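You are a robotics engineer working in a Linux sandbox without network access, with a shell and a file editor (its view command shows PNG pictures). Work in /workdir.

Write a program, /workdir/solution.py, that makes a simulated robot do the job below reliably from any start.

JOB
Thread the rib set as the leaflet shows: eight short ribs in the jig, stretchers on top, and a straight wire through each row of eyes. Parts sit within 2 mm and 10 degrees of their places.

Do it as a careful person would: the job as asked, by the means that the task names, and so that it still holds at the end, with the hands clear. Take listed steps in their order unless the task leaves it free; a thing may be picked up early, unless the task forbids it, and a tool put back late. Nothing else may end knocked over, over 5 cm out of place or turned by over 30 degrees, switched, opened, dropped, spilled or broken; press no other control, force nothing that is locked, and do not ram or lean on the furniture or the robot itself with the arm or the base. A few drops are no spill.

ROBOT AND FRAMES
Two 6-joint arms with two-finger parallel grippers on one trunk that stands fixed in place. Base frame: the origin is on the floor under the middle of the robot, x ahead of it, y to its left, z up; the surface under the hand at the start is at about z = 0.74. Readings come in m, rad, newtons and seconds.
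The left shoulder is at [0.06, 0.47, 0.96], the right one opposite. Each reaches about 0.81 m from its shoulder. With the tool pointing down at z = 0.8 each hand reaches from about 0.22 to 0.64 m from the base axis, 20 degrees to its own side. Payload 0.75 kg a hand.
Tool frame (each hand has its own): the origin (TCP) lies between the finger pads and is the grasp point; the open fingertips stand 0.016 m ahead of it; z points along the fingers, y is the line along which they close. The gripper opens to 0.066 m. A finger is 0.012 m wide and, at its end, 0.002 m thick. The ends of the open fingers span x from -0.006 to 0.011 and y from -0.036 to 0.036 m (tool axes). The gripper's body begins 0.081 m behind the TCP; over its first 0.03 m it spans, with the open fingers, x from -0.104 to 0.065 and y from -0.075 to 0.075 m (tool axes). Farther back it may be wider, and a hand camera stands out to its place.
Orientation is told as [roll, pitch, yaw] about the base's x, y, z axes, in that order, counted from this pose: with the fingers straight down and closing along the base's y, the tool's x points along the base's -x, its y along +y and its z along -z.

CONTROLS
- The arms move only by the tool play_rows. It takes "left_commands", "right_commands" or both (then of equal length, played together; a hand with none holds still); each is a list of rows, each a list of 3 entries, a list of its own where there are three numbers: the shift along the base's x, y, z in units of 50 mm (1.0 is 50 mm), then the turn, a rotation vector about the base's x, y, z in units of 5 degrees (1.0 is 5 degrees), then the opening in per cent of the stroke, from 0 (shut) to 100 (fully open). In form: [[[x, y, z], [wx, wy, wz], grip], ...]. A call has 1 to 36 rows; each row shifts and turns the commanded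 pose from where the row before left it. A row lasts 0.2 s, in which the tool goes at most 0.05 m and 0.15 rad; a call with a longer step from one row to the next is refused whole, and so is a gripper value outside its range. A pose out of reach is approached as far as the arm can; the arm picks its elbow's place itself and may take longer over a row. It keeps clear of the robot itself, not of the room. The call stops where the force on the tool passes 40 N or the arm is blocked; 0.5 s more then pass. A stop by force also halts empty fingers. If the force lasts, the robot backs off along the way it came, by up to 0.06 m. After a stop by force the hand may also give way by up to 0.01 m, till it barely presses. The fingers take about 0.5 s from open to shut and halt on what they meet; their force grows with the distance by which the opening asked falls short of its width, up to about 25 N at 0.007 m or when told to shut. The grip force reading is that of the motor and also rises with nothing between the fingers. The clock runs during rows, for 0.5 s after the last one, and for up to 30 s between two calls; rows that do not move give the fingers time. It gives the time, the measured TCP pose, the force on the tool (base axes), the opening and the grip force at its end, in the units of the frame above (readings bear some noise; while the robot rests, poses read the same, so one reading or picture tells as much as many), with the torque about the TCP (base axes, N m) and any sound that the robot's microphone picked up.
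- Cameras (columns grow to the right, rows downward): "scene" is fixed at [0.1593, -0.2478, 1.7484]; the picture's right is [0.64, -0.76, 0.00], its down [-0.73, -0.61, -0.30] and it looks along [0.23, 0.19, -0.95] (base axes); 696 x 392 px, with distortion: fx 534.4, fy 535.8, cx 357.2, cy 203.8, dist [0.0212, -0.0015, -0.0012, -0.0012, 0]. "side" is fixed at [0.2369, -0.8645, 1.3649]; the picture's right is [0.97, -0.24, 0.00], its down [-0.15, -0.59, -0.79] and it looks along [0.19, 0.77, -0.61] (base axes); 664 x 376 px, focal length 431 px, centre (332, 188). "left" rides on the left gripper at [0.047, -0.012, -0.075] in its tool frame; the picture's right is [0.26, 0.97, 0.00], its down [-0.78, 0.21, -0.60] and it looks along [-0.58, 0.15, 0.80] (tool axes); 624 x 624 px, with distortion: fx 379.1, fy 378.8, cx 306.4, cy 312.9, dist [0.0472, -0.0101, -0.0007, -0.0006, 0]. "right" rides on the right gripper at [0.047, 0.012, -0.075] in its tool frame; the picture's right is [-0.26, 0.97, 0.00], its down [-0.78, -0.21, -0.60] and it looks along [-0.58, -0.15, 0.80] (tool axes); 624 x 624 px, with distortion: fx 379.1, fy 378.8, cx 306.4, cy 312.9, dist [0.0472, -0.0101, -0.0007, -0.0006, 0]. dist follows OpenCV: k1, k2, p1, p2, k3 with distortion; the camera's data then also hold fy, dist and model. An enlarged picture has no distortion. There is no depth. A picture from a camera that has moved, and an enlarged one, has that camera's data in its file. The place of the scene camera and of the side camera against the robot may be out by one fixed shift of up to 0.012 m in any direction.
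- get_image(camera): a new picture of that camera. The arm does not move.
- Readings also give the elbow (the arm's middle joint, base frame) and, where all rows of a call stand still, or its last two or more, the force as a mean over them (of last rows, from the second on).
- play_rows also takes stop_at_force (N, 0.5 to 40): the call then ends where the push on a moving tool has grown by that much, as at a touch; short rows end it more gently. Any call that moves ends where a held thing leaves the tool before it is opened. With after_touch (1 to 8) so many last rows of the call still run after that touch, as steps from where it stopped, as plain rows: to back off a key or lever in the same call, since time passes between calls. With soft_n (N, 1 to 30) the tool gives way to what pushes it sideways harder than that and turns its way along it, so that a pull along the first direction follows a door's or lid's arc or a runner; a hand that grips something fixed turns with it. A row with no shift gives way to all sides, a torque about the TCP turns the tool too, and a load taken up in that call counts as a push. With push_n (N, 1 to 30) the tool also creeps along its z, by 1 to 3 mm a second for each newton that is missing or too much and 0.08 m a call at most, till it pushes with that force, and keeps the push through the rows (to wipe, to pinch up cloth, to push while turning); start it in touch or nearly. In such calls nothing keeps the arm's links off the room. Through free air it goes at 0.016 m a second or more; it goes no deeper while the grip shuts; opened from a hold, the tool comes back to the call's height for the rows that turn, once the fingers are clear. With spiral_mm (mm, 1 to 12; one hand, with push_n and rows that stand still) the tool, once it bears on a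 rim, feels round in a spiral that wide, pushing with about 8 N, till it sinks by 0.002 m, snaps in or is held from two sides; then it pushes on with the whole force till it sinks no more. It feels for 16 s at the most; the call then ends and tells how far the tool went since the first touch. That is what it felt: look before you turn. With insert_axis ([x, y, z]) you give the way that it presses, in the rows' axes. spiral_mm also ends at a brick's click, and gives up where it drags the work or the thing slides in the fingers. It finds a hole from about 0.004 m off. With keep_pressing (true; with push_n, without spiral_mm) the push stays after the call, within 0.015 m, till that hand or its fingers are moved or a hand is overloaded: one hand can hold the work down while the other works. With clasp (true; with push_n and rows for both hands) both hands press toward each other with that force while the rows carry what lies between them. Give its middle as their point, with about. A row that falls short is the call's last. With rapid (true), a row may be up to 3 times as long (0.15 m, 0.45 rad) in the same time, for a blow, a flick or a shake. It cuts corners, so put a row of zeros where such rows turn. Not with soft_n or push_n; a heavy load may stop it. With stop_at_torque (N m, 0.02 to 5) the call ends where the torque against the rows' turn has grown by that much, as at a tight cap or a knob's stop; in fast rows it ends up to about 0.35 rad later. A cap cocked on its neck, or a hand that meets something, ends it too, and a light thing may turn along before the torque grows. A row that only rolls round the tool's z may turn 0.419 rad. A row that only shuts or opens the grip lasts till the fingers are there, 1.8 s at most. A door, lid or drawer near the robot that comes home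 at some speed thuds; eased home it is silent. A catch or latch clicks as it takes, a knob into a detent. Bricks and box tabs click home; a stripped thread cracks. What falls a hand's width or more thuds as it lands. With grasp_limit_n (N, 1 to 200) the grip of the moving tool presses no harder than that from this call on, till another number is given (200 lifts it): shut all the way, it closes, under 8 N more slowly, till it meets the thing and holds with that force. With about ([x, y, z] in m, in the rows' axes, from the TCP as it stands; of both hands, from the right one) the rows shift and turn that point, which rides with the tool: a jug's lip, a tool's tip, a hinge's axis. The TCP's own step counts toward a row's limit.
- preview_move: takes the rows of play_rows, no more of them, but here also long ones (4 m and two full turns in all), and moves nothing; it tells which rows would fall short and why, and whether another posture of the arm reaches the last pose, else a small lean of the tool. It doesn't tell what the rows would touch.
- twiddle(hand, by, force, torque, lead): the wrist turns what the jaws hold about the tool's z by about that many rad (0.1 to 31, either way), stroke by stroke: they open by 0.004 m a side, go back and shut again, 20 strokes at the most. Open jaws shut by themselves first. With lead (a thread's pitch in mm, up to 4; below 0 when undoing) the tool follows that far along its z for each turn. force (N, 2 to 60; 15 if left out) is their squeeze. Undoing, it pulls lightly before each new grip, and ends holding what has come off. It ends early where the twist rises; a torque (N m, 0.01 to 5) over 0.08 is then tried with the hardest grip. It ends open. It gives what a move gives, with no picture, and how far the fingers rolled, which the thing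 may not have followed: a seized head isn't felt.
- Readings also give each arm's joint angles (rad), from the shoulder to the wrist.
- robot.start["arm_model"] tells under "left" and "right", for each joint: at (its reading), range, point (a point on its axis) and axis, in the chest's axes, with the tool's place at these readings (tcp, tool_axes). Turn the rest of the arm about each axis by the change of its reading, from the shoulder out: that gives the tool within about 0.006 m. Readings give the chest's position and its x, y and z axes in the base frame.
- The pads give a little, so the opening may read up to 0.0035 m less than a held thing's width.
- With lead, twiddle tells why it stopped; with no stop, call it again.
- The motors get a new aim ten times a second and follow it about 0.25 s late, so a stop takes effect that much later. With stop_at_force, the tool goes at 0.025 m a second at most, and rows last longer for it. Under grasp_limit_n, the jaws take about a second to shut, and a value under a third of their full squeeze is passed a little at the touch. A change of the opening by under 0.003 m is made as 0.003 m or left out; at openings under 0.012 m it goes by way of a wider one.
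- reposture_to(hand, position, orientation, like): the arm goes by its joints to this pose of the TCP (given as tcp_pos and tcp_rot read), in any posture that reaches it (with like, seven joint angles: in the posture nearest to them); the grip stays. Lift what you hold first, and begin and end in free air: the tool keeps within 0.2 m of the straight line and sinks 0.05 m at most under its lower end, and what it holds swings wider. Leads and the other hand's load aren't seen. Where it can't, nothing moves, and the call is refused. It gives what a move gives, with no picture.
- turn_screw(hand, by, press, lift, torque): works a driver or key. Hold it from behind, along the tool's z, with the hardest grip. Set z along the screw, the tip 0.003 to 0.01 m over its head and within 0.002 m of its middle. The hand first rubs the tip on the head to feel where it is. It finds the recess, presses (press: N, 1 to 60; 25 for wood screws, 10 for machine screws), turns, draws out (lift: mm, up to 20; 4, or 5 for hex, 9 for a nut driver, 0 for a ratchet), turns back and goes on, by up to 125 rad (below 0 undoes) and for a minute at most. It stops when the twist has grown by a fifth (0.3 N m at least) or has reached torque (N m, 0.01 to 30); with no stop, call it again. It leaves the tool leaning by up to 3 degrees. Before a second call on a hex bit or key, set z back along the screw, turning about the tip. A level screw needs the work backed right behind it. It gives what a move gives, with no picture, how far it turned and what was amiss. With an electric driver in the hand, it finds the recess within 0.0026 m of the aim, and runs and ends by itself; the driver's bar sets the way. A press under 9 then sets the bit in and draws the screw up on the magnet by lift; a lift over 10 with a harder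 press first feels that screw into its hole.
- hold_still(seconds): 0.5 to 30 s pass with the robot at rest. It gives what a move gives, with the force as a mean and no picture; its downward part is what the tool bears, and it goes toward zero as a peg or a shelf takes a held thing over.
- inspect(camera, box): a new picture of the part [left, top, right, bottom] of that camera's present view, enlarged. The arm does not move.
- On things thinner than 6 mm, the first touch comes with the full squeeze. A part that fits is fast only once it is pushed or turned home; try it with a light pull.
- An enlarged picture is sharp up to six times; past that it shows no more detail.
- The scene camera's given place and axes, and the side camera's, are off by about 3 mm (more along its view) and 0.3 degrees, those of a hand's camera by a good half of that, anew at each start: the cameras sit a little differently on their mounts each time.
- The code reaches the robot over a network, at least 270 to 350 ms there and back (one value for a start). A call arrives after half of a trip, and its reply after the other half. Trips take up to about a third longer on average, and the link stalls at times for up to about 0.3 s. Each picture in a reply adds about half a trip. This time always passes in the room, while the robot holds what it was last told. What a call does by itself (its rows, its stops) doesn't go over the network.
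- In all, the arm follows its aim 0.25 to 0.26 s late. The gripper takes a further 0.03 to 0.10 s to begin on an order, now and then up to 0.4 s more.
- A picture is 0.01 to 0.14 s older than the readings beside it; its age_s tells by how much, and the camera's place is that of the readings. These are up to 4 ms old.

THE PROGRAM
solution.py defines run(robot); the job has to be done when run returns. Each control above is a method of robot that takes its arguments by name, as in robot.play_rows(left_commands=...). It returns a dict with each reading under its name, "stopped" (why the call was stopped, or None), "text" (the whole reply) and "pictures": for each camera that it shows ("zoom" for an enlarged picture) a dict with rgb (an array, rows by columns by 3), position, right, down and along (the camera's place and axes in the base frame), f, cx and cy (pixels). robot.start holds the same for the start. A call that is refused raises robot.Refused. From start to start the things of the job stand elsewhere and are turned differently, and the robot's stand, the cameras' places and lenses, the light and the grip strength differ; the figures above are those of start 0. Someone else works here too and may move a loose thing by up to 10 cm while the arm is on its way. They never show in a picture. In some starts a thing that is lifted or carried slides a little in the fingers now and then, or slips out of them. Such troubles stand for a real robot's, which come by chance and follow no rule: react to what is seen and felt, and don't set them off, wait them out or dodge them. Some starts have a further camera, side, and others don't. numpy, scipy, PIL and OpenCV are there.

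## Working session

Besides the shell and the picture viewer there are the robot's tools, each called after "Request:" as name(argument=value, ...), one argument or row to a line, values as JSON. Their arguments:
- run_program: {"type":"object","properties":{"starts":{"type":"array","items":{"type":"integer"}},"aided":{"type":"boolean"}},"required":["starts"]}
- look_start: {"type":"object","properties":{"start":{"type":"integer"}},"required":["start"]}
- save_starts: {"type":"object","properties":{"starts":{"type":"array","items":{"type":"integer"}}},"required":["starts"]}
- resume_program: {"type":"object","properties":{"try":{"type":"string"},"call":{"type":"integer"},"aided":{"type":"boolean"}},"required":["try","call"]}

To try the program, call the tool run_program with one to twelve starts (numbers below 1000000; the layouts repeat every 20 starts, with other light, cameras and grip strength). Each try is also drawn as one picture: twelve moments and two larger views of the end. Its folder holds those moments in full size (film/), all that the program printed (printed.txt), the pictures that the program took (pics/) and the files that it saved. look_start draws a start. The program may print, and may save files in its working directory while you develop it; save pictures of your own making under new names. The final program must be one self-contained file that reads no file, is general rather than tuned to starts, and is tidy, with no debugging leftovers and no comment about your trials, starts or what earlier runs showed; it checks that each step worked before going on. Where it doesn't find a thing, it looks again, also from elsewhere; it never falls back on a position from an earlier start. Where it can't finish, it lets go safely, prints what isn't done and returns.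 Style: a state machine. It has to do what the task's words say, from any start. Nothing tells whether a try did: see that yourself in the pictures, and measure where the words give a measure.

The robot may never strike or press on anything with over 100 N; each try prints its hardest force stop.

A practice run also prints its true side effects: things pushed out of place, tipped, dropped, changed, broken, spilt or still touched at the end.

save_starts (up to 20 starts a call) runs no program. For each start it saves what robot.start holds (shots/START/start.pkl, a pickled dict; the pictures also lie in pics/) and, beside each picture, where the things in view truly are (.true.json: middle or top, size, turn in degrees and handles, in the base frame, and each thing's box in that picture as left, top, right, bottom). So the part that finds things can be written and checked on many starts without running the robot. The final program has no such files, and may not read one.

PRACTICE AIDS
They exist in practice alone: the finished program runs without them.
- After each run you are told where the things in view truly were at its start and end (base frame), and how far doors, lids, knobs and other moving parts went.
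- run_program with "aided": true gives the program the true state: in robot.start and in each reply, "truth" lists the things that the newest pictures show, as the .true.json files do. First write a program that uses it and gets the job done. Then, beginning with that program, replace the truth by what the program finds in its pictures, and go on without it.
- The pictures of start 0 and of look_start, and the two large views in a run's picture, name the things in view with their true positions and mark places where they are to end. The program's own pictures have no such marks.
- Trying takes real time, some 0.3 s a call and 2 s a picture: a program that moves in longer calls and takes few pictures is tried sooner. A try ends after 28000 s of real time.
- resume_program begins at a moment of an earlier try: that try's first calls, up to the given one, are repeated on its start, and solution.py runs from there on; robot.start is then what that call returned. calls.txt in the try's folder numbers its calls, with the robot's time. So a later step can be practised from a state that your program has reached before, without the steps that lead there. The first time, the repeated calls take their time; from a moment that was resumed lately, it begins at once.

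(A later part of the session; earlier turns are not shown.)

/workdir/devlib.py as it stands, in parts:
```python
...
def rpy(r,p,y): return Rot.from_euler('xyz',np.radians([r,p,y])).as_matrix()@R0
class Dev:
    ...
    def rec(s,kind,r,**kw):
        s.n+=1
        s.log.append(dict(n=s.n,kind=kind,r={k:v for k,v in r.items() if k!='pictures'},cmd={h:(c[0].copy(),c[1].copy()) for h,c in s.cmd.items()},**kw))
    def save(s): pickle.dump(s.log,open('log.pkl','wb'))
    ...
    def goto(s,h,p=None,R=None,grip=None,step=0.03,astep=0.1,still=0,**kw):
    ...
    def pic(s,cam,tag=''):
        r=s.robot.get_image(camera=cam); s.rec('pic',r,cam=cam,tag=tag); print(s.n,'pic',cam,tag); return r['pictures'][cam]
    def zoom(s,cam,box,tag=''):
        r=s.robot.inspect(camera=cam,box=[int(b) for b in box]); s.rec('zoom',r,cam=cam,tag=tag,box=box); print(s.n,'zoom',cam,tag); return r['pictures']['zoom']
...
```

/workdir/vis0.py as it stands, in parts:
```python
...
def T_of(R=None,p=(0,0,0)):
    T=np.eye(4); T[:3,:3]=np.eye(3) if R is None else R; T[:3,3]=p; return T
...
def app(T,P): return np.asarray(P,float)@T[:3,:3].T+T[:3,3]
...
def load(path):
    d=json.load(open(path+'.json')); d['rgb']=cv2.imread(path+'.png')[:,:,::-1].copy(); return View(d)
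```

View /workdir/tmp/m1.png

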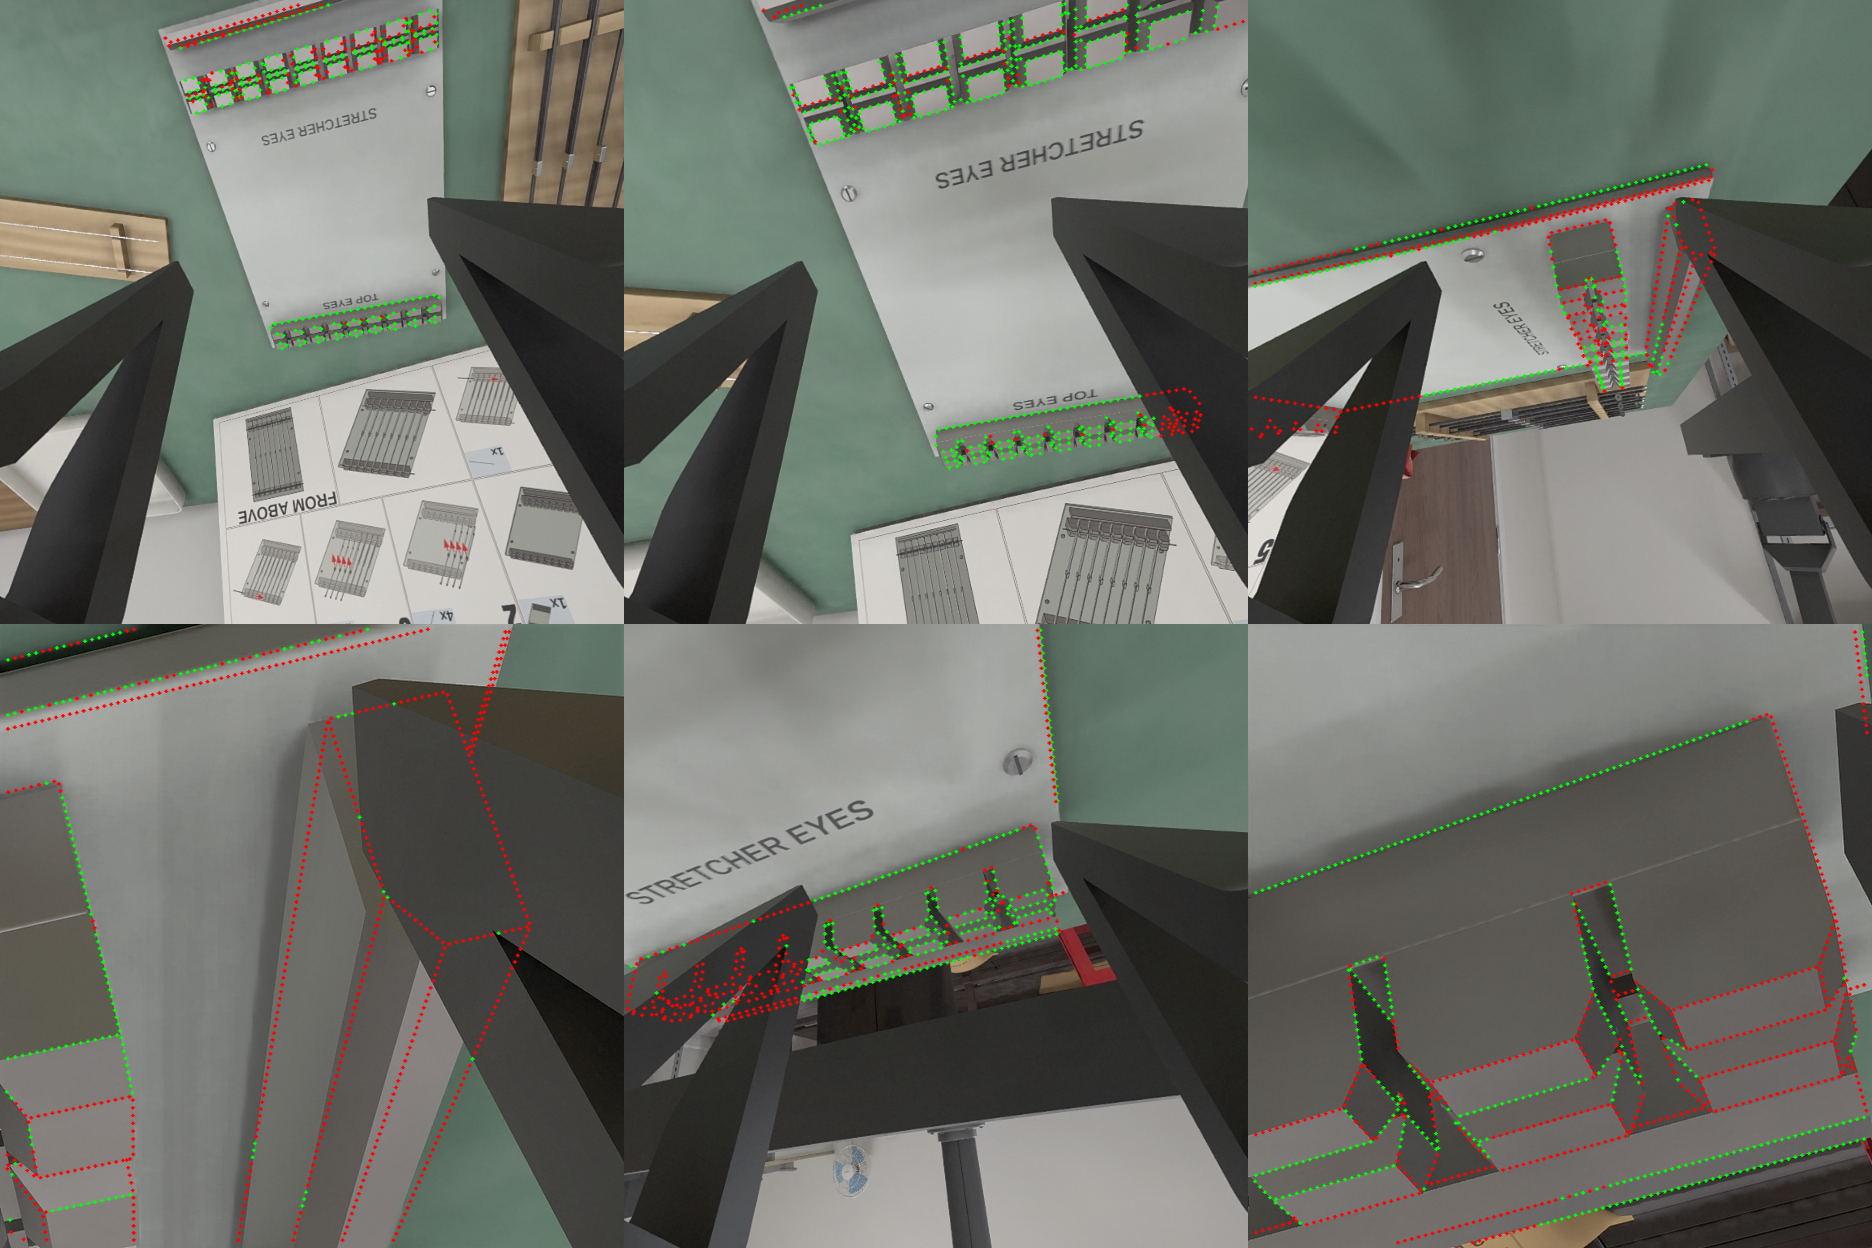

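```bash
cd /workdir; cat > kin0.py <<'EOF'
from vis0 import *
import pickle
R0=np.diag([-1.,1,-1]); J6=[0,1,3,4,5,6]
def screws(m):
    at=np.array(m['at'])[J6];P=np.array(m['point'])[J6]*1000;A=np.array(m['axis'])[J6];A=A/np.linalg.norm(A,axis=1)[:,None]
    U,_,V=np.linalg.svd(np.array(m['tool_axes']).T)
    return at,P,A,T_of(U@V,np.array(m['tcp'])*1000)
def turn(p,a,t):
    R=Rot.from_rotvec(a*t).as_matrix();return T_of(R,p-R@p)
def fk(sc,q):
    at,P,A,M=sc;T=np.eye(4)
    for i in range(6): T=T@turn(P[i],A[i],q[i]-at[i])
    return T@M
if __name__=='__main__':
    np.set_printoptions(precision=4,suppress=True,linewidth=150)
    for s in (0,5):
      st=pickle.load(open(f'shots/{s}/start.pkl','rb'))
      for h in ('left','right'):
        sc=screws(st['arm_model'][h]);at,P,A,M=sc;T=np.eye(4);print(s,h)
        for i in range(6):
            print(' ',app(T,P[i]),T[:3,:3]@A[i]);T=T@turn(P[i],A[i],-at[i])
        print((T@M)[:3])
    st=pickle.load(open('shots/0/start.pkl','rb'));sc=screws(st['arm_model']['right'])
    L=pickle.load(open('runs/003_start0/log.pkl','rb'))
    for e in L[:30]:
        if e['kind']=='rows':
            r=e['r'];T=fk(sc,np.array(r['right_joint angles'])[J6]);T[2,3]+=960
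            R=Rot.from_euler('xyz',r['right_tcp_rot']).as_matrix()@R0
            print(T[:3,3]-np.array(r['right_tcp_pos'])*1000,Rot.from_matrix(T[:3,:3]@R.T).as_rotvec())
EOF
python3 kin0.py
```

```text
0 left
  [ 60. 470. -48.] [ 0.  0. -1.]
  [ 60. 470.   0.] [-0.0001  1.      0.    ]
  [119.476  470.0104 300.0287] [-0.0001  1.      0.    ]
  [119.4851 470.0024 500.1028] [ 0.0001 -0.0001 -1.    ]
  [119.4802 470.0476 600.0533] [-0.0001  1.     -0.    ]
  [119.4267 470.0242 704.7824] [ 0.0001 -0.     -1.    ]
[[  1.       0.0008  -0.001  119.3365]
 [ -0.0008   1.       0.     470.0773]
 [  0.001   -0.       1.     799.8097]]
0 right
  [  60.  -470.   -48.1] [0. 0. 1.]
  [  60. -470.    0.] [0. 1. 0.]
  [ 119.5221 -470.0239  299.9854] [ 0.  1. -0.]
  [ 119.4996 -469.9871  500.0362] [-0.0001  0.      1.    ]
  [ 119.4882 -469.9292  600.0308] [ 0.  1. -0.]
  [ 119.5381 -469.9946  704.7561] [-0.0002  0.      1.    ]
[[   1.       -0.0008   -0.001   119.4298]
 [   0.0008    1.       -0.     -469.9586]
 [   0.001     0.        1.      799.7759]]
5 left
  [ 60.  470.  -48.1] [ 0.  0. -1.]
  [ 60. 470.   0.] [0. 1. 0.]
  [119.5764 470.0352 300.0331] [ 0.  1. -0.]
  [119.5966 470.02   499.9988] [ 0. -0. -1.]
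  [119.6463 469.9906 600.0554] [ 0.0001  1.     -0.    ]
  [119.6745 469.982  704.7757] [-0.0001 -0.0001 -1.    ]
[[  1.       0.001   -0.0007 119.5814]
 [ -0.001    1.       0.     470.0583]
 [  0.0007  -0.       1.     799.7925]]
5 right
  [  60. -470.  -48.] [0. 0. 1.]
  [  60. -470.   -0.] [0.0001 1.     0.    ]
  [ 119.4963 -469.9723  300.0325] [ 0.0001  1.     -0.    ]
  [ 119.5349 -470.0284  500.0416] [-0.0001  0.      1.    ]
  [ 119.5059 -469.9867  600.0637] [ 0.0001  1.     -0.0001]
  [ 119.4835 -469.9704  704.7935] [-0.      0.0001  1.    ]
[[   1.       -0.0007   -0.0008  119.4153]
 [   0.0007    1.        0.0001 -470.0271]
 [   0.0008   -0.0001    1.      799.8214]]
[-0.419  -0.027  -0.0408] [0.0002 0.0023 0.    ]
[ 0.1558 -0.4081 -0.1668] [-0.0001  0.0014  0.0001]
[-0.1255 -0.3964 -0.2916] [-0.001  -0.0004 -0.0004]
[0.1757 0.1496 0.1381] [ 0.0014 -0.0011  0.0003]
[0.2046 0.2504 0.388 ] [ 0.0017 -0.0014  0.0008]
[-0.4006 -0.3972 -0.6097] [-0.001   0.0008 -0.0011]
[-0.0883  0.261   0.1342] [ 0.0006 -0.0001  0.0013]
[0.0297 0.5679 0.6684] [ 0.0002 -0.0004  0.0007]
[-0.0745  0.057  -0.2429] [0.0009 0.0008 0.    ]
[-0.0391  0.0016 -0.6312] [-0.001   0.0002  0.0004]
[-0.2868  0.0204 -0.2964] [-0.0011  0.0011 -0.0007]
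[ 0.3328 -0.0014  0.0678] [ 0.0011 -0.0016 -0.0015]
[ 0.5519 -0.2238  0.0892] [ 0.0005  0.0003 -0.001 ]
```

```bash
cd /workdir; cat > kin1.py <<'EOF'
import numpy as np
from scipy.spatial.transform import Rotation as Rot
SH={'left':np.array([60,470,960.]),'right':np.array([60,-470,960.])}
def Rz(a): c,s=np.cos(a),np.sin(a); return np.array([[c,-s,0],[s,c,0],[0,0,1]])
def Ry(a): c,s=np.cos(a),np.sin(a); return np.array([[c,0,s],[0,1,0],[-s,0,c]])
def Rx(a): c,s=np.cos(a),np.sin(a); return np.array([[1,0,0],[0,c,-s],[0,s,c]])
def FK(h,q):
    R=Rz(q[0])@Ry(q[1]);p=SH[h]+R@(59.55,0,300);R=R@Ry(q[2]);p=p+R[:,2]*300
    R=R@Rz(q[3])@Ry(q[4])@Rz(q[5]);T=np.eye(4);T[:3,:3]=R;T[:3,3]=p+R[:,2]*199.75;return T
def IK(h,T):
    w=T[:3,3]-T[:3,2]*199.75-SH[h];a=np.arctan2(w[1],w[0]);r=np.hypot(w[0],w[1]);d=np.hypot(r,w[2])
    l=np.hypot(59.55,300);o=np.arctan2(59.55,300);k=(d*d-l*l-300**2)/(2*l*300)
    if abs(k)>1: return None
    g=np.arccos(k);b=np.arctan2(r,w[2])-np.arctan2(300*np.sin(g),l+300*k)-o;c=g+o
    M=(Rz(a)@Ry(b+c)).T@T[:3,:3]
    return np.array([a,b,c,np.arctan2(M[1,2],M[0,2]),np.arccos(M[2,2]),np.arctan2(M[2,1],-M[2,0])])
def Tpose(r,h):
    T=np.eye(4);T[:3,:3]=Rot.from_euler('xyz',r[h+'_tcp_rot']).as_matrix()@np.diag([-1.,1,-1]);T[:3,3]=np.array(r[h+'_tcp_pos'])*1000;return T
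def Tmake(p,R):
    T=np.eye(4);T[:3,:3]=R;T[:3,3]=p;return T
EOF
cat > e2.py <<'EOF'
def run(robot):
    d=Dev(robot); rng=np.random.default_rng(1)
    def go(h,p,R,**k):
        assert IK(h,Tmake(np.array(p)*1000,R)) is not None and IK(h,Tmake(np.array(p)*1000,R))[2]>.4,(h,p)
        d.goto(h,p,R,still=1,**k)
    def goq(h,q,still=1):
        T=FK(h,q); d.goto(h,T[:3,3]/1000,T[:3,:3],still=still)
    def loop(h,pics):
        q0=IK(h,Tmake(d.cmd[h][0]*1000,d.cmd[h][1]))
        seq=list(range(1,13))+list(range(11,-13,-1))+list(range(-11,1))
        for i,s in enumerate(seq):
            goq(h,q0+s*np.array([.002,-.002,-.002,.004,.004,.004]))
            if pics and i%3==2: d.pic(h,'loop')
        for i in range(40):
            goq(h,q0+rng.uniform(-1,1,6)*np.array([.02,.015,.015,.04,.04,.04]),still=i%2)
            if pics and i%4==3: d.pic(h,'rand')
        goq(h,q0)
        for i in range(3):
            r=robot.hold_still(seconds=4); d.last=r; d.rec('hold',r,h=h)
    go('right',[0.33,-0.3,1.0],rpy(0,0,0))
    go('left',[0.40,0.07,0.83],rpy(0,-10,0)); d.pic('left','jig'); loop('left',True)
    for g in (100,75,50,25,10,0):
        d.goto('left',grip=g,still=4); d.pic('left','finger %d'%g); print(d.last['left_gripper_width'],d.last['left_finger_force'])
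        if g in (50,10,0): d.zoom('left',[250,130,450,330],'finger %d'%g)
    d.goto('left',grip=100,still=4); d.zoom('left',[60,130,260,330],'finger 100'); d.zoom('left',[330,190,530,390],'finger 100')
    for p,a in (([0.33,0.05,0.85],(0,0,0)),([0.45,0.1,0.83],(0,0,0)),([0.42,0.0,0.83],(0,-30,0)),([0.38,0.05,0.84],(0,0,-90)),([0.38,0.08,0.84],(0,0,-170)),([0.33,0.08,0.82],(0,0,-170)),([0.38,0.05,0.84],(0,0,-90)),([0.3,0.12,0.82],(0,-15,-90)),([0.35,0.08,0.9],(0,0,0)),([0.27,0.08,0.82],(0,0,0))):
        go('left',p,rpy(*a)); d.pic('left','jig')
    for p,a in (([0.33,0.28,0.95],(0,0,0)),([0.30,0.25,0.83],(0,0,0)),([0.41,0.26,0.81],(0,0,0)),([0.5,0.33,0.81],(0,0,0)),([0.42,0.40,0.83],(0,-10,-90)),([0.33,0.42,0.79],(0,-25,-90)),([0.49,0.42,0.79],(0,-25,-90)),([0.41,0.33,0.88],(0,0,0))):
        go('left',p,rpy(*a)); d.pic('left','holder')
    go('left',[0.33,0.35,1.0],rpy(0,0,0))
    go('right',[0.40,-0.03,0.83],rpy(0,-20,0)); d.pic('right','jig'); loop('right',True)
    for g in (100,75,50,25,10,0):
        d.goto('right',grip=g,still=4); d.pic('right','finger %d'%g); print(d.last['right_gripper_width'],d.last['right_finger_force'])
    d.goto('right',grip=100,still=3)
    for p,a in (([0.30,-0.04,0.85],(0,0,0)),([0.27,-0.08,0.82],(0,-10,90)),([0.5,-0.1,0.82],(0,-15,90)),([0.4,-0.05,0.86],(0,0,90)),([0.4,-0.05,0.86],(0,0,0))):
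        go('right',p,rpy(*a)); d.pic('right','jig')
    for p,a in (([0.37,-0.24,0.9],(0,0,-24)),([0.39,-0.24,0.81],(0,-10,-24)),([0.39,-0.28,0.84],(0,0,66)),([0.37,-0.36,0.80],(0,-20,66)),([0.43,-0.19,0.80],(0,0,66)),([0.43,-0.19,0.9],(0,0,66))):
        go('right',p,rpy(*a)); d.pic('right','wireholder')
    d.save()
EOF
cat devlib.py kin1.py e2.py > solution.py; python3 -c "
exec(open('solution.py').read())
import re
src=open('e2.py').read()
for h,ps in (('left',[([0.40,0.07,0.83],(0,-10,0)),([0.45,0.1,0.83],(0,0,0)),([0.42,0.0,0.83],(0,-30,0)),([0.38,0.05,0.84],(0,0,-90)),([0.38,0.08,0.84],(0,0,-170))]),('right',[([0.40,-0.03,0.83],(0,-20,0)),([0.5,-0.1,0.82],(0,-15,90)),([0.4,-0.05,0.86],(0,0,90))])):
    for p,a in ps: print(h,p,IK(h,Tmake(np.array(p)*1000,rpy(*a))))
"
```

```text
left [0.4, 0.07, 0.83] [-0.91884725  0.67181907  1.35096855  0.16288967  1.01819761 -0.99750141]
left [0.45, 0.1, 0.83] [-0.75908845  0.78771348  1.12180531  0.          1.23207387 -0.75908845]
left [0.42, 0.0, 0.83] [-1.06530252  0.82535666  1.14514175  0.55629955  0.9763578  -1.33724272]
left [0.38, 0.05, 0.84] [-0.91971961  0.73813009  1.17992659  0.          1.22353597  0.65107672]
left [0.38, 0.08, 0.84] [-0.88367212  0.65626378  1.33186922  0.          1.15345965  2.08338761]
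right [0.4, -0.03, 0.83] [ 1.01763894  0.73164381  1.27162316 -0.35799769  0.98004476  1.19489532]
right [0.5, -0.1, 0.82] [ 0.62626595  0.8326681   1.0952609   0.24134552  1.07036342 -1.04553651]
right [0.4, -0.05, 0.86] [ 0.8902751   0.76204046  1.06545019  0.          1.314102   -0.68052122]
```

Request:
run_program(
  starts=[3],
)

```text
start 3: the program ran to its end; ended at 431 s after 331 calls; force stops 0; side effects: none; picture: runs/004_start3/film.png
truly, at the start (base frame, m): threading jig middle [0.41, 0.035, 0.756], turned -90.0 degrees; short black rib middle [0.407, 0.379, 0.764], turned -90.0 degrees; short black rib middle [0.407, 0.355, 0.764], turned -90.0 degrees; short black rib middle [0.413, 0.331, 0.764], turned 90.0 degrees; short black rib middle [0.407, 0.307, 0.764], turned -90.0 degrees; short black rib middle [0.407, 0.283, 0.764], turned -90.0 degrees; short black rib middle [0.413, 0.259, 0.764], turned 90.0 degrees; short black rib middle [0.407, 0.235, 0.764], turned -90.0 degrees; short black rib middle [0.407, 0.211, 0.764], turned -90.0 degrees; straight wire middle [0.423, -0.251, 0.759], turned -114.0 degrees; straight wire middle [0.39, -0.237, 0.759], turned -114.0 degrees; long rib holder middle [0.41, 0.295, 0.754], turned -90.0 degrees; wire holder middle [0.407, -0.244, 0.75], turned -114.0 degrees
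truly, at the end (base frame, m): threading jig middle [0.41, 0.035, 0.756], turned -90.0 degrees; short black rib middle [0.407, 0.379, 0.764], turned -90.0 degrees; short black rib middle [0.407, 0.355, 0.764], turned -90.0 degrees; short black rib middle [0.413, 0.331, 0.764], turned 90.0 degrees; short black rib middle [0.407, 0.307, 0.764], turned -90.0 degrees; short black rib middle [0.407, 0.283, 0.764], turned -90.0 degrees; short black rib middle [0.413, 0.259, 0.764], turned 90.0 degrees; short black rib middle [0.407, 0.235, 0.764], turned -90.0 degrees; short black rib middle [0.407, 0.211, 0.764], turned -90.0 degrees; straight wire middle [0.423, -0.251, 0.759], turned -114.0 degrees; straight wire middle [0.39, -0.237, 0.759], turned -114.0 degrees; wire holder middle [0.407, -0.244, 0.75], turned -114.0 degrees; long rib holder middle [0.41, 0.295, 0.754], turned -90.0 degrees; rib set leaflet middle [0.714, 0.033, 0.873], turned -83.0 degrees; white tray middle [0.745, -0.415, 0.755], turned -90.0 degrees
3 pic left jig
7 pic left loop
11 pic left loop
15 pic left loop
19 pic left loop
23 pic left loop
27 pic left loop
31 pic left loop
35 pic left loop
39 pic left loop
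43 pic left loop
47 pic left loop
51 pic left loop
55 pic left loop
59 pic left loop
63 pic left loop
67 pic left loop
72 pic left rand
77 pic left rand
82 pic left rand
87 pic left rand
92 pic left rand
97 pic left rand
102 pic left rand
107 pic left rand
112 pic left rand
117 pic left rand
123 pic left finger 100
0.066 0.1
125 pic left finger 75
0.05 0.0
127 pic left finger 50
0.033 0.1
128 zoom left finger 50
130 pic left finger 25
0.017 0.1
132 pic left finger 10
0.006 0.0
133 zoom left finger 10
135 pic left finger 0
0.0 18.7
136 zoom left finger 0
138 zoom left finger 100
139 zoom left finger 100
141 pic left jig
143 pic left jig
145 pic left jig
147 pic left jig
149 pic left jig
151 pic left jig
153 pic left jig
155 pic left jig
157 pic left jig
159 pic left jig
161 pic left holder
163 pic left holder
165 pic left holder
167 pic left holder
169 pic left holder
171 pic left holder
173 pic left holder
175 pic left holder
178 pic right jig
182 pic right loop
186 pic right loop
190 pic right loop
194 pic right loop
198 pic right loop
202 pic right loop
206 pic right loop
210 pic right loop
214 pic right loop
218 pic right loop
222 pic right loop
226 pic right loop
230 pic right loop
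234 pic right loop
238 pic right loop
242 pic right loop
247 pic right rand
252 pic right rand
257 pic right rand
262 pic right rand
267 pic right rand
272 pic right rand
277 pic right rand
282 pic right rand
287 pic right rand
292 pic right rand
298 pic right finger 100
0.066 0.0
300 pic right finger 75
0.05 0.2
302 pic right finger 50
0.033 0.0
304 pic right finger 25
0.0159 0.1
306 pic right finger 10
0.006 0.1
308 pic right finger 0
0.0 18.9
311 pic right jig
313 pic right jig
315 pic right jig
317 pic right jig
319 pic right jig
321 pic right wireholder
323 pic right wireholder
325 pic right wireholder
327 pic right wireholder
329 pic right wireholder
331 pic right wireholder
```

```bash
cd /workdir; ls -l --time-style=full-iso runs/004_start3/pics | awk '{print $7,$9}' | grep png | sed -n '1,8p;30,40p'; ls -ld --time-style=full-iso runs/00*/ runs/00*/*.txt runs/00*/solution.py runs/00*/log.pkl e1.py e2.py; cat > an1.py <<'EOF'
from kin1 import *
import pickle
np.set_printoptions(precision=1,suppress=True,linewidth=170,floatmode='fixed')
L=pickle.load(open('runs/004_start3/log.pkl','rb'))
for h in ('left',):
    E=[e for e in L if e['kind'] in('rows','hold') and e['h']==h]
    q0=None
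    for i,e in enumerate(E[:93]):
        qc=IK(h,Tmake(e['cmd'][h][0]*1000,e['cmd'][h][1]));q=IK(h,Tpose(e['r'],h))
        if q0 is None:q0=qc
        if i<26 and i%2==0 or 48<i<70 or i>88: print(i,(qc-q0)*1000,(q-q0)*1000,(qc-q)*1000,e['r'][h+'_contact_force'])
EOF
python3 an1.py
```

```text
00:00:00.000000000 000_left.png
00:00:00.000000000 000_right.png
00:00:00.000000000 000_scene.png
00:00:00.000000000 000_side.png
00:00:00.000000000 004_left.png
00:00:00.000000000 008_left.png
00:00:00.000000000 013_left.png
00:00:00.000000000 018_left.png
00:00:00.000000000 133_left.png
00:00:00.000000000 139_left.png
00:00:00.000000000 146_left.png
00:00:00.000000000 149_left.png
00:00:00.000000000 151_left.png
00:00:00.000000000 152_zoom.png
00:00:00.000000000 154_left.png
00:00:00.000000000 157_left.png
00:00:00.000000000 158_zoom.png
00:00:00.000000000 160_left.png
00:00:00.000000000 161_zoom.png
-rw-r--r-- 1 agent agent   2476 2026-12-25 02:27:33.994188932 +0000 e1.py
-rw-r--r-- 1 agent agent   2862 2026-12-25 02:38:54.124611669 +0000 e2.py
drwxr-xr-x 4 agent agent   4096 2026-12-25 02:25:57.936963185 +0000 runs/002_start0/
-rw-r--r-- 1 agent agent    163 1970-01-01 00:00:00.000000000 +0000 runs/002_start0/calls.txt
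-rw-r--r-- 1 agent agent   3238 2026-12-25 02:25:46.996529221 +0000 runs/002_start0/printed.txt
-rw-r--r-- 1 agent agent    845 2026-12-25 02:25:27.602897850 +0000 runs/002_start0/solution.py
drwxr-xr-x 4 agent agent   4096 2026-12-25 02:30:56.780975790 +0000 runs/003_start0/
-rw-r--r-- 1 agent agent   1036 1970-01-01 00:00:00.000000000 +0000 runs/003_start0/calls.txt
-rw-r--r-- 1 agent agent  76768 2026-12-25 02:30:45.627523339 +0000 runs/003_start0/log.pkl
-rw-r--r-- 1 agent agent   2851 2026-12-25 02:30:45.623507696 +0000 runs/003_start0/printed.txt
-rw-r--r-- 1 agent agent   5005 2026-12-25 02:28:24.515140617 +0000 runs/003_start0/solution.py
drwxr-xr-x 4 agent agent   4096 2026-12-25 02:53:04.829031805 +0000 runs/004_start3/
-rw-r--r-- 1 agent agent   7079 1970-01-01 00:00:00.000000000 +0000 runs/004_start3/calls.txt
-rw-r--r-- 1 agent agent 572850 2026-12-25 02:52:29.977030335 +0000 runs/004_start3/log.pkl
-rw-r--r-- 1 agent agent   2062 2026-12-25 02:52:29.969030335 +0000 runs/004_start3/printed.txt
-rw-r--r-- 1 agent agent   6608 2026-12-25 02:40:46.340233462 +0000 runs/004_start3/solution.py
0 [0.0 0.0 0.0 0.0 0.0 0.0] [ 4.1 -0.2 20.2  2.9 -8.5  2.7] [ -4.1   0.2 -20.2  -2.9   8.5  -2.7] [-2.7, 4.5, 1.4]
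2 [ 4.0 -4.0 -4.0  8.0  8.0  8.0] [ 3.9  0.2 12.0 12.1  1.1  2.6] [  0.1  -4.2 -16.0  -4.1   6.9   5.4] [-1.7, 3.0, 0.2]
4 [ 8.0 -8.0 -8.0 16.0 16.0 16.0] [ 3.6  1.0 10.2 25.7  6.8  5.1] [  4.4  -9.0 -18.2  -9.7   9.2  10.9] [-2.3, 2.7, -0.4]
6 [ 12.0 -12.0 -12.0  24.0  24.0  24.0] [ 6.4  0.0  6.3 28.4 15.2 18.1] [  5.6 -12.0 -18.3  -4.4   8.8   5.9] [-2.7, 1.8, -0.4]
8 [ 16.0 -16.0 -16.0  32.0  32.0  32.0] [12.7  1.3 -1.1 38.9 20.1 26.5] [  3.3 -17.3 -14.9  -6.9  11.9   5.5] [1.4, -2.3, -1.9]
10 [ 20.0 -20.0 -20.0  40.0  40.0  40.0] [ 16.3   0.6 -11.4  44.6  35.2  35.8] [  3.7 -20.6  -8.6  -4.6   4.8   4.2] [1.5, -1.5, -0.7]
12 [ 24.0 -24.0 -24.0  48.0  48.0  48.0] [22.0 -1.1 -9.7 53.4 34.7 41.6] [  2.0 -22.9 -14.3  -5.4  13.3   6.4] [1.7, -3.7, -1.2]
14 [ 20.0 -20.0 -20.0  40.0  40.0  40.0] [ 21.6  -1.4 -11.2  44.5  33.2  41.3] [ -1.6 -18.6  -8.8  -4.5   6.8  -1.3] [0.8, -2.4, -1.6]
16 [ 16.0 -16.0 -16.0  32.0  32.0  32.0] [19.2 -3.5 -3.9 45.6 20.8 28.4] [ -3.2 -12.5 -12.1 -13.6  11.2   3.6] [1.9, -2.3, 0.2]
18 [ 12.0 -12.0 -12.0  24.0  24.0  24.0] [15.9 -3.5 -1.3 34.1 19.9 26.1] [ -3.9  -8.5 -10.7 -10.1   4.1  -2.1] [0.3, 0.8, 1.4]
20 [ 8.0 -8.0 -8.0 16.0 16.0 16.0] [10.5 -3.0  6.0 25.9  5.0 14.9] [ -2.5  -5.0 -14.0  -9.9  11.0   1.1] [0.5, 0.5, 1.2]
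22 [ 4.0 -4.0 -4.0  8.0  8.0  8.0] [ 5.4 -2.8  6.8 17.6 -0.8  9.2] [ -1.4  -1.2 -10.8  -9.6   8.8  -1.2] [-0.6, -0.1, 0.9]
24 [ 0.0  0.0  0.0 -0.0  0.0  0.0] [-0.2  3.2  6.7 12.9 -0.7 -3.5] [  0.2  -3.2  -6.7 -12.9   0.7   3.5] [-0.8, 1.8, 1.9]
49 [  0.5  13.5 -10.7  35.9 -15.1  -6.1] [ -4.7  22.4  10.8  41.9 -20.8  -7.8] [  5.1  -8.9 -21.4  -6.0   5.8   1.7] [-0.6, 2.3, -0.4]
50 [ 13.1  -2.7   1.5 -37.8  20.3   3.1] [  8.2  21.4  10.2 -30.3  12.9  -7.4] [  4.9 -24.1  -8.8  -7.5   7.3  10.4] [2.7, -3.3, -0.5]
51 [ -6.8   8.7  -5.9  -3.7 -29.3  -7.8] [ -5.0  20.8  10.4   1.3 -30.5  -6.9] [ -1.8 -12.1 -16.3  -5.0   1.2  -0.8] [-0.2, 0.4, -1.2]
52 [-11.9  -7.1   7.5 -17.6  -1.2  38.5] [ -6.5  13.0  20.3 -13.3 -17.1  30.9] [ -5.3 -20.1 -12.8  -4.3  15.9   7.6] [3.3, -3.8, -2.5]
53 [ 18.5   6.7   1.2 -17.8 -27.1  37.6] [ 15.8  13.5  18.1 -11.9 -31.2  31.6] [  2.6  -6.8 -16.9  -6.0   4.1   6.0] [0.1, -1.6, -0.1]
54 [  0.6 -11.5   3.7  22.1   9.0  33.4] [ 3.5 11.4 17.4 31.0 -4.7 30.9] [ -2.8 -22.9 -13.7  -8.8  13.8   2.5] [3.0, -3.3, -1.3]
55 [-18.4   0.9  -1.2 -35.0  11.3  28.2] [-18.2   9.8  18.9 -21.6   0.9  27.4] [ -0.2  -8.9 -20.1 -13.4  10.4   0.8] [-0.9, 0.9, -1.3]
56 [ 3.7 -7.2 10.2  0.8  0.9 20.2] [ 2.2 10.5 19.8 -0.5 -8.7 26.1] [  1.5 -17.7  -9.6   1.3   9.6  -5.8] [3.0, -4.9, -1.8]
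57 [-14.1   9.6   5.5  23.0 -24.7  24.2] [-11.7  10.1  20.6  26.6 -29.4  21.7] [ -2.4  -0.5 -15.1  -3.7   4.7   2.5] [-1.8, 1.5, 1.3]
58 [-12.3 -12.6  10.7  28.9  30.1  -2.2] [-12.1   9.1  24.9  37.0  15.7   0.2] [ -0.2 -21.7 -14.3  -8.1  14.4  -2.4] [4.1, -4.1, -1.9]
59 [ -9.0 -14.8   4.4  17.6  26.8 -17.4] [-12.0   8.2  26.4  28.8  15.4 -15.9] [  2.9 -23.0 -22.0 -11.2  11.4  -1.5] [0.2, -0.6, -2.5]
60 [-11.4   4.2   9.2  37.1 -28.0  -1.4] [-12.2   8.1  24.6  41.3 -34.2  -8.1] [  0.8  -3.9 -15.5  -4.2   6.3   6.6] [-0.2, -0.8, -0.6]
61 [ 15.8  -2.3   2.7 -38.0  13.9  33.5] [ 11.3   7.8  24.9 -25.7 -10.3  22.7] [  4.5 -10.1 -22.2 -12.3  24.2  10.8] [2.9, -3.4, -1.2]
62 [ 13.1  11.6   4.8 -20.4  21.5 -23.1] [ 10.9   8.1  26.7 -10.5   2.9 -25.6] [  2.2   3.5 -21.9  -9.9  18.6   2.6] [0.7, -1.5, 1.5]
63 [ 13.3 -13.1   9.8 -26.8 -10.0 -14.7] [ 10.8   8.3  26.7 -12.9 -18.0 -26.5] [  2.4 -21.5 -16.9 -13.9   8.0  11.9] [2.5, -4.1, -1.7]
64 [  7.7  -9.6  -3.1 -39.5 -19.0  -6.3] [ 10.5   6.4  25.4 -27.7 -31.0 -23.3] [ -2.8 -16.0 -28.6 -11.8  12.0  17.0] [0.8, -0.8, -2.5]
65 [-15.8   4.0  -3.6  18.0  12.3  -5.5] [-13.2   5.7  21.0  19.2   0.2 -13.1] [ -2.6  -1.7 -24.5  -1.1  12.1   7.6] [-2.2, 3.2, -0.4]
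66 [ 14.7   4.0   9.3 -12.7   3.5 -24.3] [  9.8   5.6  23.6   2.4  -9.4 -30.1] [  4.8  -1.7 -14.3 -15.1  12.9   5.8] [1.0, -0.8, 0.2]
67 [ 19.8  -7.7  -7.3 -34.1 -19.4  21.1] [ 14.8   6.2  14.3 -20.6 -24.7   9.0] [  5.1 -13.9 -21.6 -13.6   5.4  12.0] [-2.0, 1.3, -1.0]
68 [  7.9 -11.1  -3.7  -6.3  13.2  -3.5] [14.4  5.8 12.9 -1.1 -3.0  0.5] [ -6.5 -16.9 -16.6  -5.2  16.2  -4.0] [0.7, -1.3, -1.1]
69 [  3.5  10.2   6.8 -10.8  -4.1 -10.6] [ 9.7  8.0 15.6 -3.9 -8.3 -5.3] [-6.3  2.2 -8.8 -6.9  4.2 -5.3] [-1.5, 0.1, 1.7]
89 [ 0.0  0.0  0.0 -0.0  0.0  0.0] [  1.0  13.0  14.6  11.7  -3.3 -10.9] [ -1.0 -13.0 -14.6 -11.7   3.3  10.9] [0.8, -1.7, -1.2]
90 [ 0.0  0.0  0.0 -0.0  0.0  0.0] [ 1.2 11.6 16.0 10.2 -5.4 -8.1] [ -1.2 -11.6 -16.0 -10.2   5.4   8.1] [0.4, -0.5, -1.4]
91 [ 0.0  0.0  0.0 -0.0  0.0  0.0] [ 0.6 11.3 15.6 11.2 -5.1 -9.1] [ -0.6 -11.3 -15.6 -11.2   5.1   9.1] [-0.2, -0.7, -0.4]
92 [ 0.0  0.0  0.0 -0.0  0.0  0.0] [ 0.2 11.1 14.8 11.1 -4.1 -9.3] [ -0.2 -11.1 -14.8 -11.1   4.1   9.3] [1.6, -0.7, -0.7]
```

```bash
cd /workdir; python3 -c "import matplotlib; print(matplotlib.__version__)"; cat > plot.py <<'EOF'
import numpy as np, cv2
COL=[(200,0,0),(0,130,0),(0,0,220),(200,120,0),(150,0,150),(0,150,150)]
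def panel(series,title='',W=600,H=260,dots=True):
    im=np.full((H,W,3),255,np.uint8)
    series=[(np.arange(len(s)),np.asarray(s,float)) if not isinstance(s,tuple) else (np.asarray(s[0],float),np.asarray(s[1],float)) for s in series]
    xs=np.concatenate([s[0] for s in series]);ys=np.concatenate([s[1] for s in series])
    x0,x1,y0,y1=np.nanmin(xs),np.nanmax(xs)+1e-9,np.nanmin(ys),np.nanmax(ys)+1e-9
    X=lambda x:(45+(x-x0)/(x1-x0)*(W-55)).astype(int);Y=lambda y:(H-20-(y-y0)/(y1-y0)*(H-40)).astype(int)
    def ticks(a,b):
        st=10**np.floor(np.log10((b-a)/3));st*= 5 if (b-a)/st>20 else 2 if (b-a)/st>9 else 1
        return np.arange(np.ceil(a/st)*st,b,st)
    for t in ticks(y0,y1): y=int(Y(np.array(t)));cv2.line(im,(45,y),(W,y),(225,)*3);cv2.putText(im,'%g'%round(t,6),(2,y+4),0,.38,(0,0,0))
    for t in ticks(x0,x1): x=int(X(np.array(t)));cv2.line(im,(x,15),(x,H-20),(225,)*3);cv2.putText(im,'%g'%round(t,6),(x-8,H-5),0,.38,(0,0,0))
    for k,(x,y) in enumerate(series):
        p=np.c_[X(x),Y(y)].astype(np.int32);cv2.polylines(im,[p],False,COL[k%6],1,cv2.LINE_AA)
        if dots:
            for q in p: cv2.circle(im,tuple(map(int,q)),2,COL[k%6],-1)
    cv2.putText(im,title,(50,12),0,.45,(0,0,0));return im
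EOF
cat > an1.py <<'EOF'
from kin1 import *
from plot import panel
from vis1 import save
import pickle
L=pickle.load(open('runs/004_start3/log.pkl','rb'));ims=[]
D={}
for h in ('left','right'):
    E=[e for e in L if e['kind'] in('rows','hold') and e['h']==h][(h=='right'):][:93]
    qc=np.array([IK(h,Tmake(e['cmd'][h][0]*1000,e['cmd'][h][1])) for e in E]);q=np.array([IK(h,Tpose(e['r'],h)) for e in E])
    qj=np.array([e['r'][h+'_joint angles'] for e in E])[:,[0,1,3,4,5,6]]*([-1,1,1,-1,1,-1] if h=='left' else 1)
    D[h]=[panel([(qc-qc[0])[:,j]*1000,(q-qc[0])[:,j]*1000,(qj-qc[0])[:,j]*1000],f'{h} {j}',W=750,H=230) for j in range(6)]
    print(np.std(q-qj,0)*1000)
save('tmp/m1.png',[D[h][j] for j in range(6) for h in D],2)
EOF
python3 an1.py
```

```text
[0.64201897 0.82364293 1.13405693 0.9638393  1.16349496 0.93260319]
[0.61091415 0.78543648 1.27661004 0.96412672 1.36988532 1.31087237]Traceback (most recent call last):
  File "<string>", line 1, in <module>
    import matplotlib; print(matplotlib.__version__)
    ^^^^^^^^^^^^^^^^^
ModuleNotFoundError: No module named 'matplotlib'
```

View /workdir/tmp/m1.png

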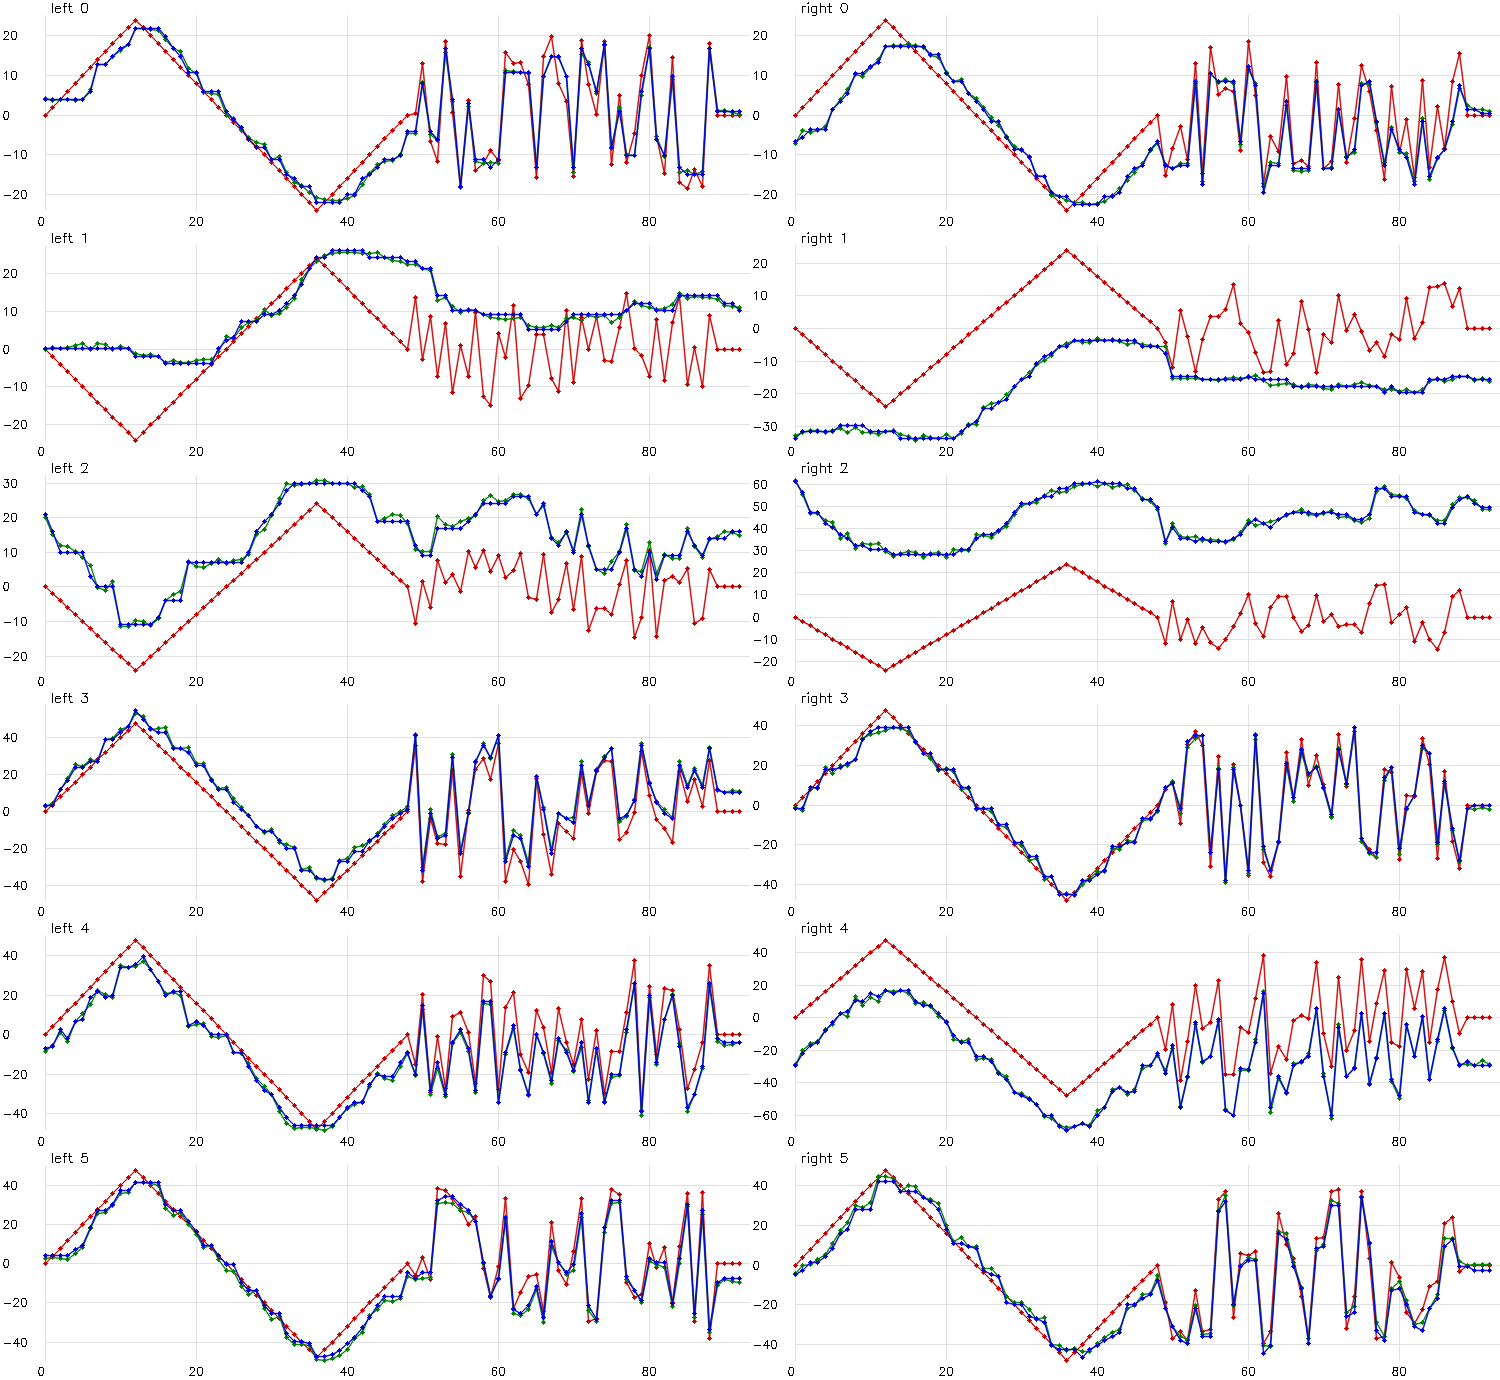

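```bash
cd /workdir; cat >> kin1.py <<'EOF'
def JAC(h,q):
    T=FK(h,q);J=np.zeros((6,6))
    for j in range(6):
        d=np.zeros(6);d[j]=1e-5;U=FK(h,q+d);J[:3,j]=(U[:3,3]-T[:3,3])/1e-5;J[3:,j]=Rot.from_matrix(U[:3,:3]@T[:3,:3].T).as_rotvec()/1e-5
    return J
EOF
cat > an2.py <<'EOF'
from kin1 import *
from plot import panel
from vis1 import save
import pickle
np.set_printoptions(precision=2,suppress=True,linewidth=170)
L=pickle.load(open('runs/004_start3/log.pkl','rb'));ims=[]
D={}
for h in ('left','right'):
    E=[e for e in L if e['kind'] in('rows','hold') and e['h']==h]
    qc=np.array([IK(h,Tmake(e['cmd'][h][0]*1000,e['cmd'][h][1])) for e in E]);q=np.array([IK(h,Tpose(e['r'],h)) for e in E])
    tau=np.array([JAC(h,qq).T@np.r_[np.array(e['r'][h+'_contact_force'])/1000,e['r'][h+'_wrist_torque']] for e,qq in zip(E,q)])
    gap=(qc-q)*1000;D[h]=[]
    for j in range(6):
        A=np.c_[tau[2:90,j],np.ones(88)];c=np.linalg.lstsq(A,gap[2:90,j],rcond=None)[0];print(h,j,c,np.std(gap[2:90,j]-A@c),np.std(gap[2:90,j]))
    dp=np.array([(e['cmd'][h][0]*1000-Tpose(e['r'],h)[:3,3]) for e in E]);F=np.array([e['r'][h+'_contact_force'] for e in E])
    for j in (0,1,2,4): D[h].append(panel([gap[:,j],-tau[:,j]*[6,6,10,10,40,40][j]],f'{h} {j}',W=750,H=200))
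    D[h].append(panel([dp[:,0],dp[:,1],dp[:,2]],f'{h} dp',W=750,H=200))
save('tmp/m1.png',[D[h][j] for j in range(5) for h in D],2)
EOF
python3 an2.py
```

```text
left 0 [-0.99  0.54] 3.565118271547984 3.5738943594813755
left 1 [-9.35 -9.09] 6.3811495288836015 8.455114617788599
left 2 [ -2.82 -13.76] 4.7557215590014525 5.202690601190844
left 3 [-14.08  -8.07] 3.4835949956652 3.85332284668749
left 4 [-4.42  8.48] 3.9958018776312074 4.515996656168536
left 5 [-63.18   4.16] 3.8211241439934978 5.062467559294411
right 0 [-5.09  2.89] 4.599071268141473 4.923709170844593
right 1 [-7.39 19.  ] 6.364668070366778 8.045932236654137
right 2 [ -5.58 -44.22] 5.201647690901657 7.261547346534551
right 3 [-8.54  0.91] 3.858879766229952 3.9908647222445337
right 4 [-2.1  24.47] 4.335665575092376 4.480202185886004
right 5 [-78.93   1.64] 3.949948130139807 6.115074448999162
```

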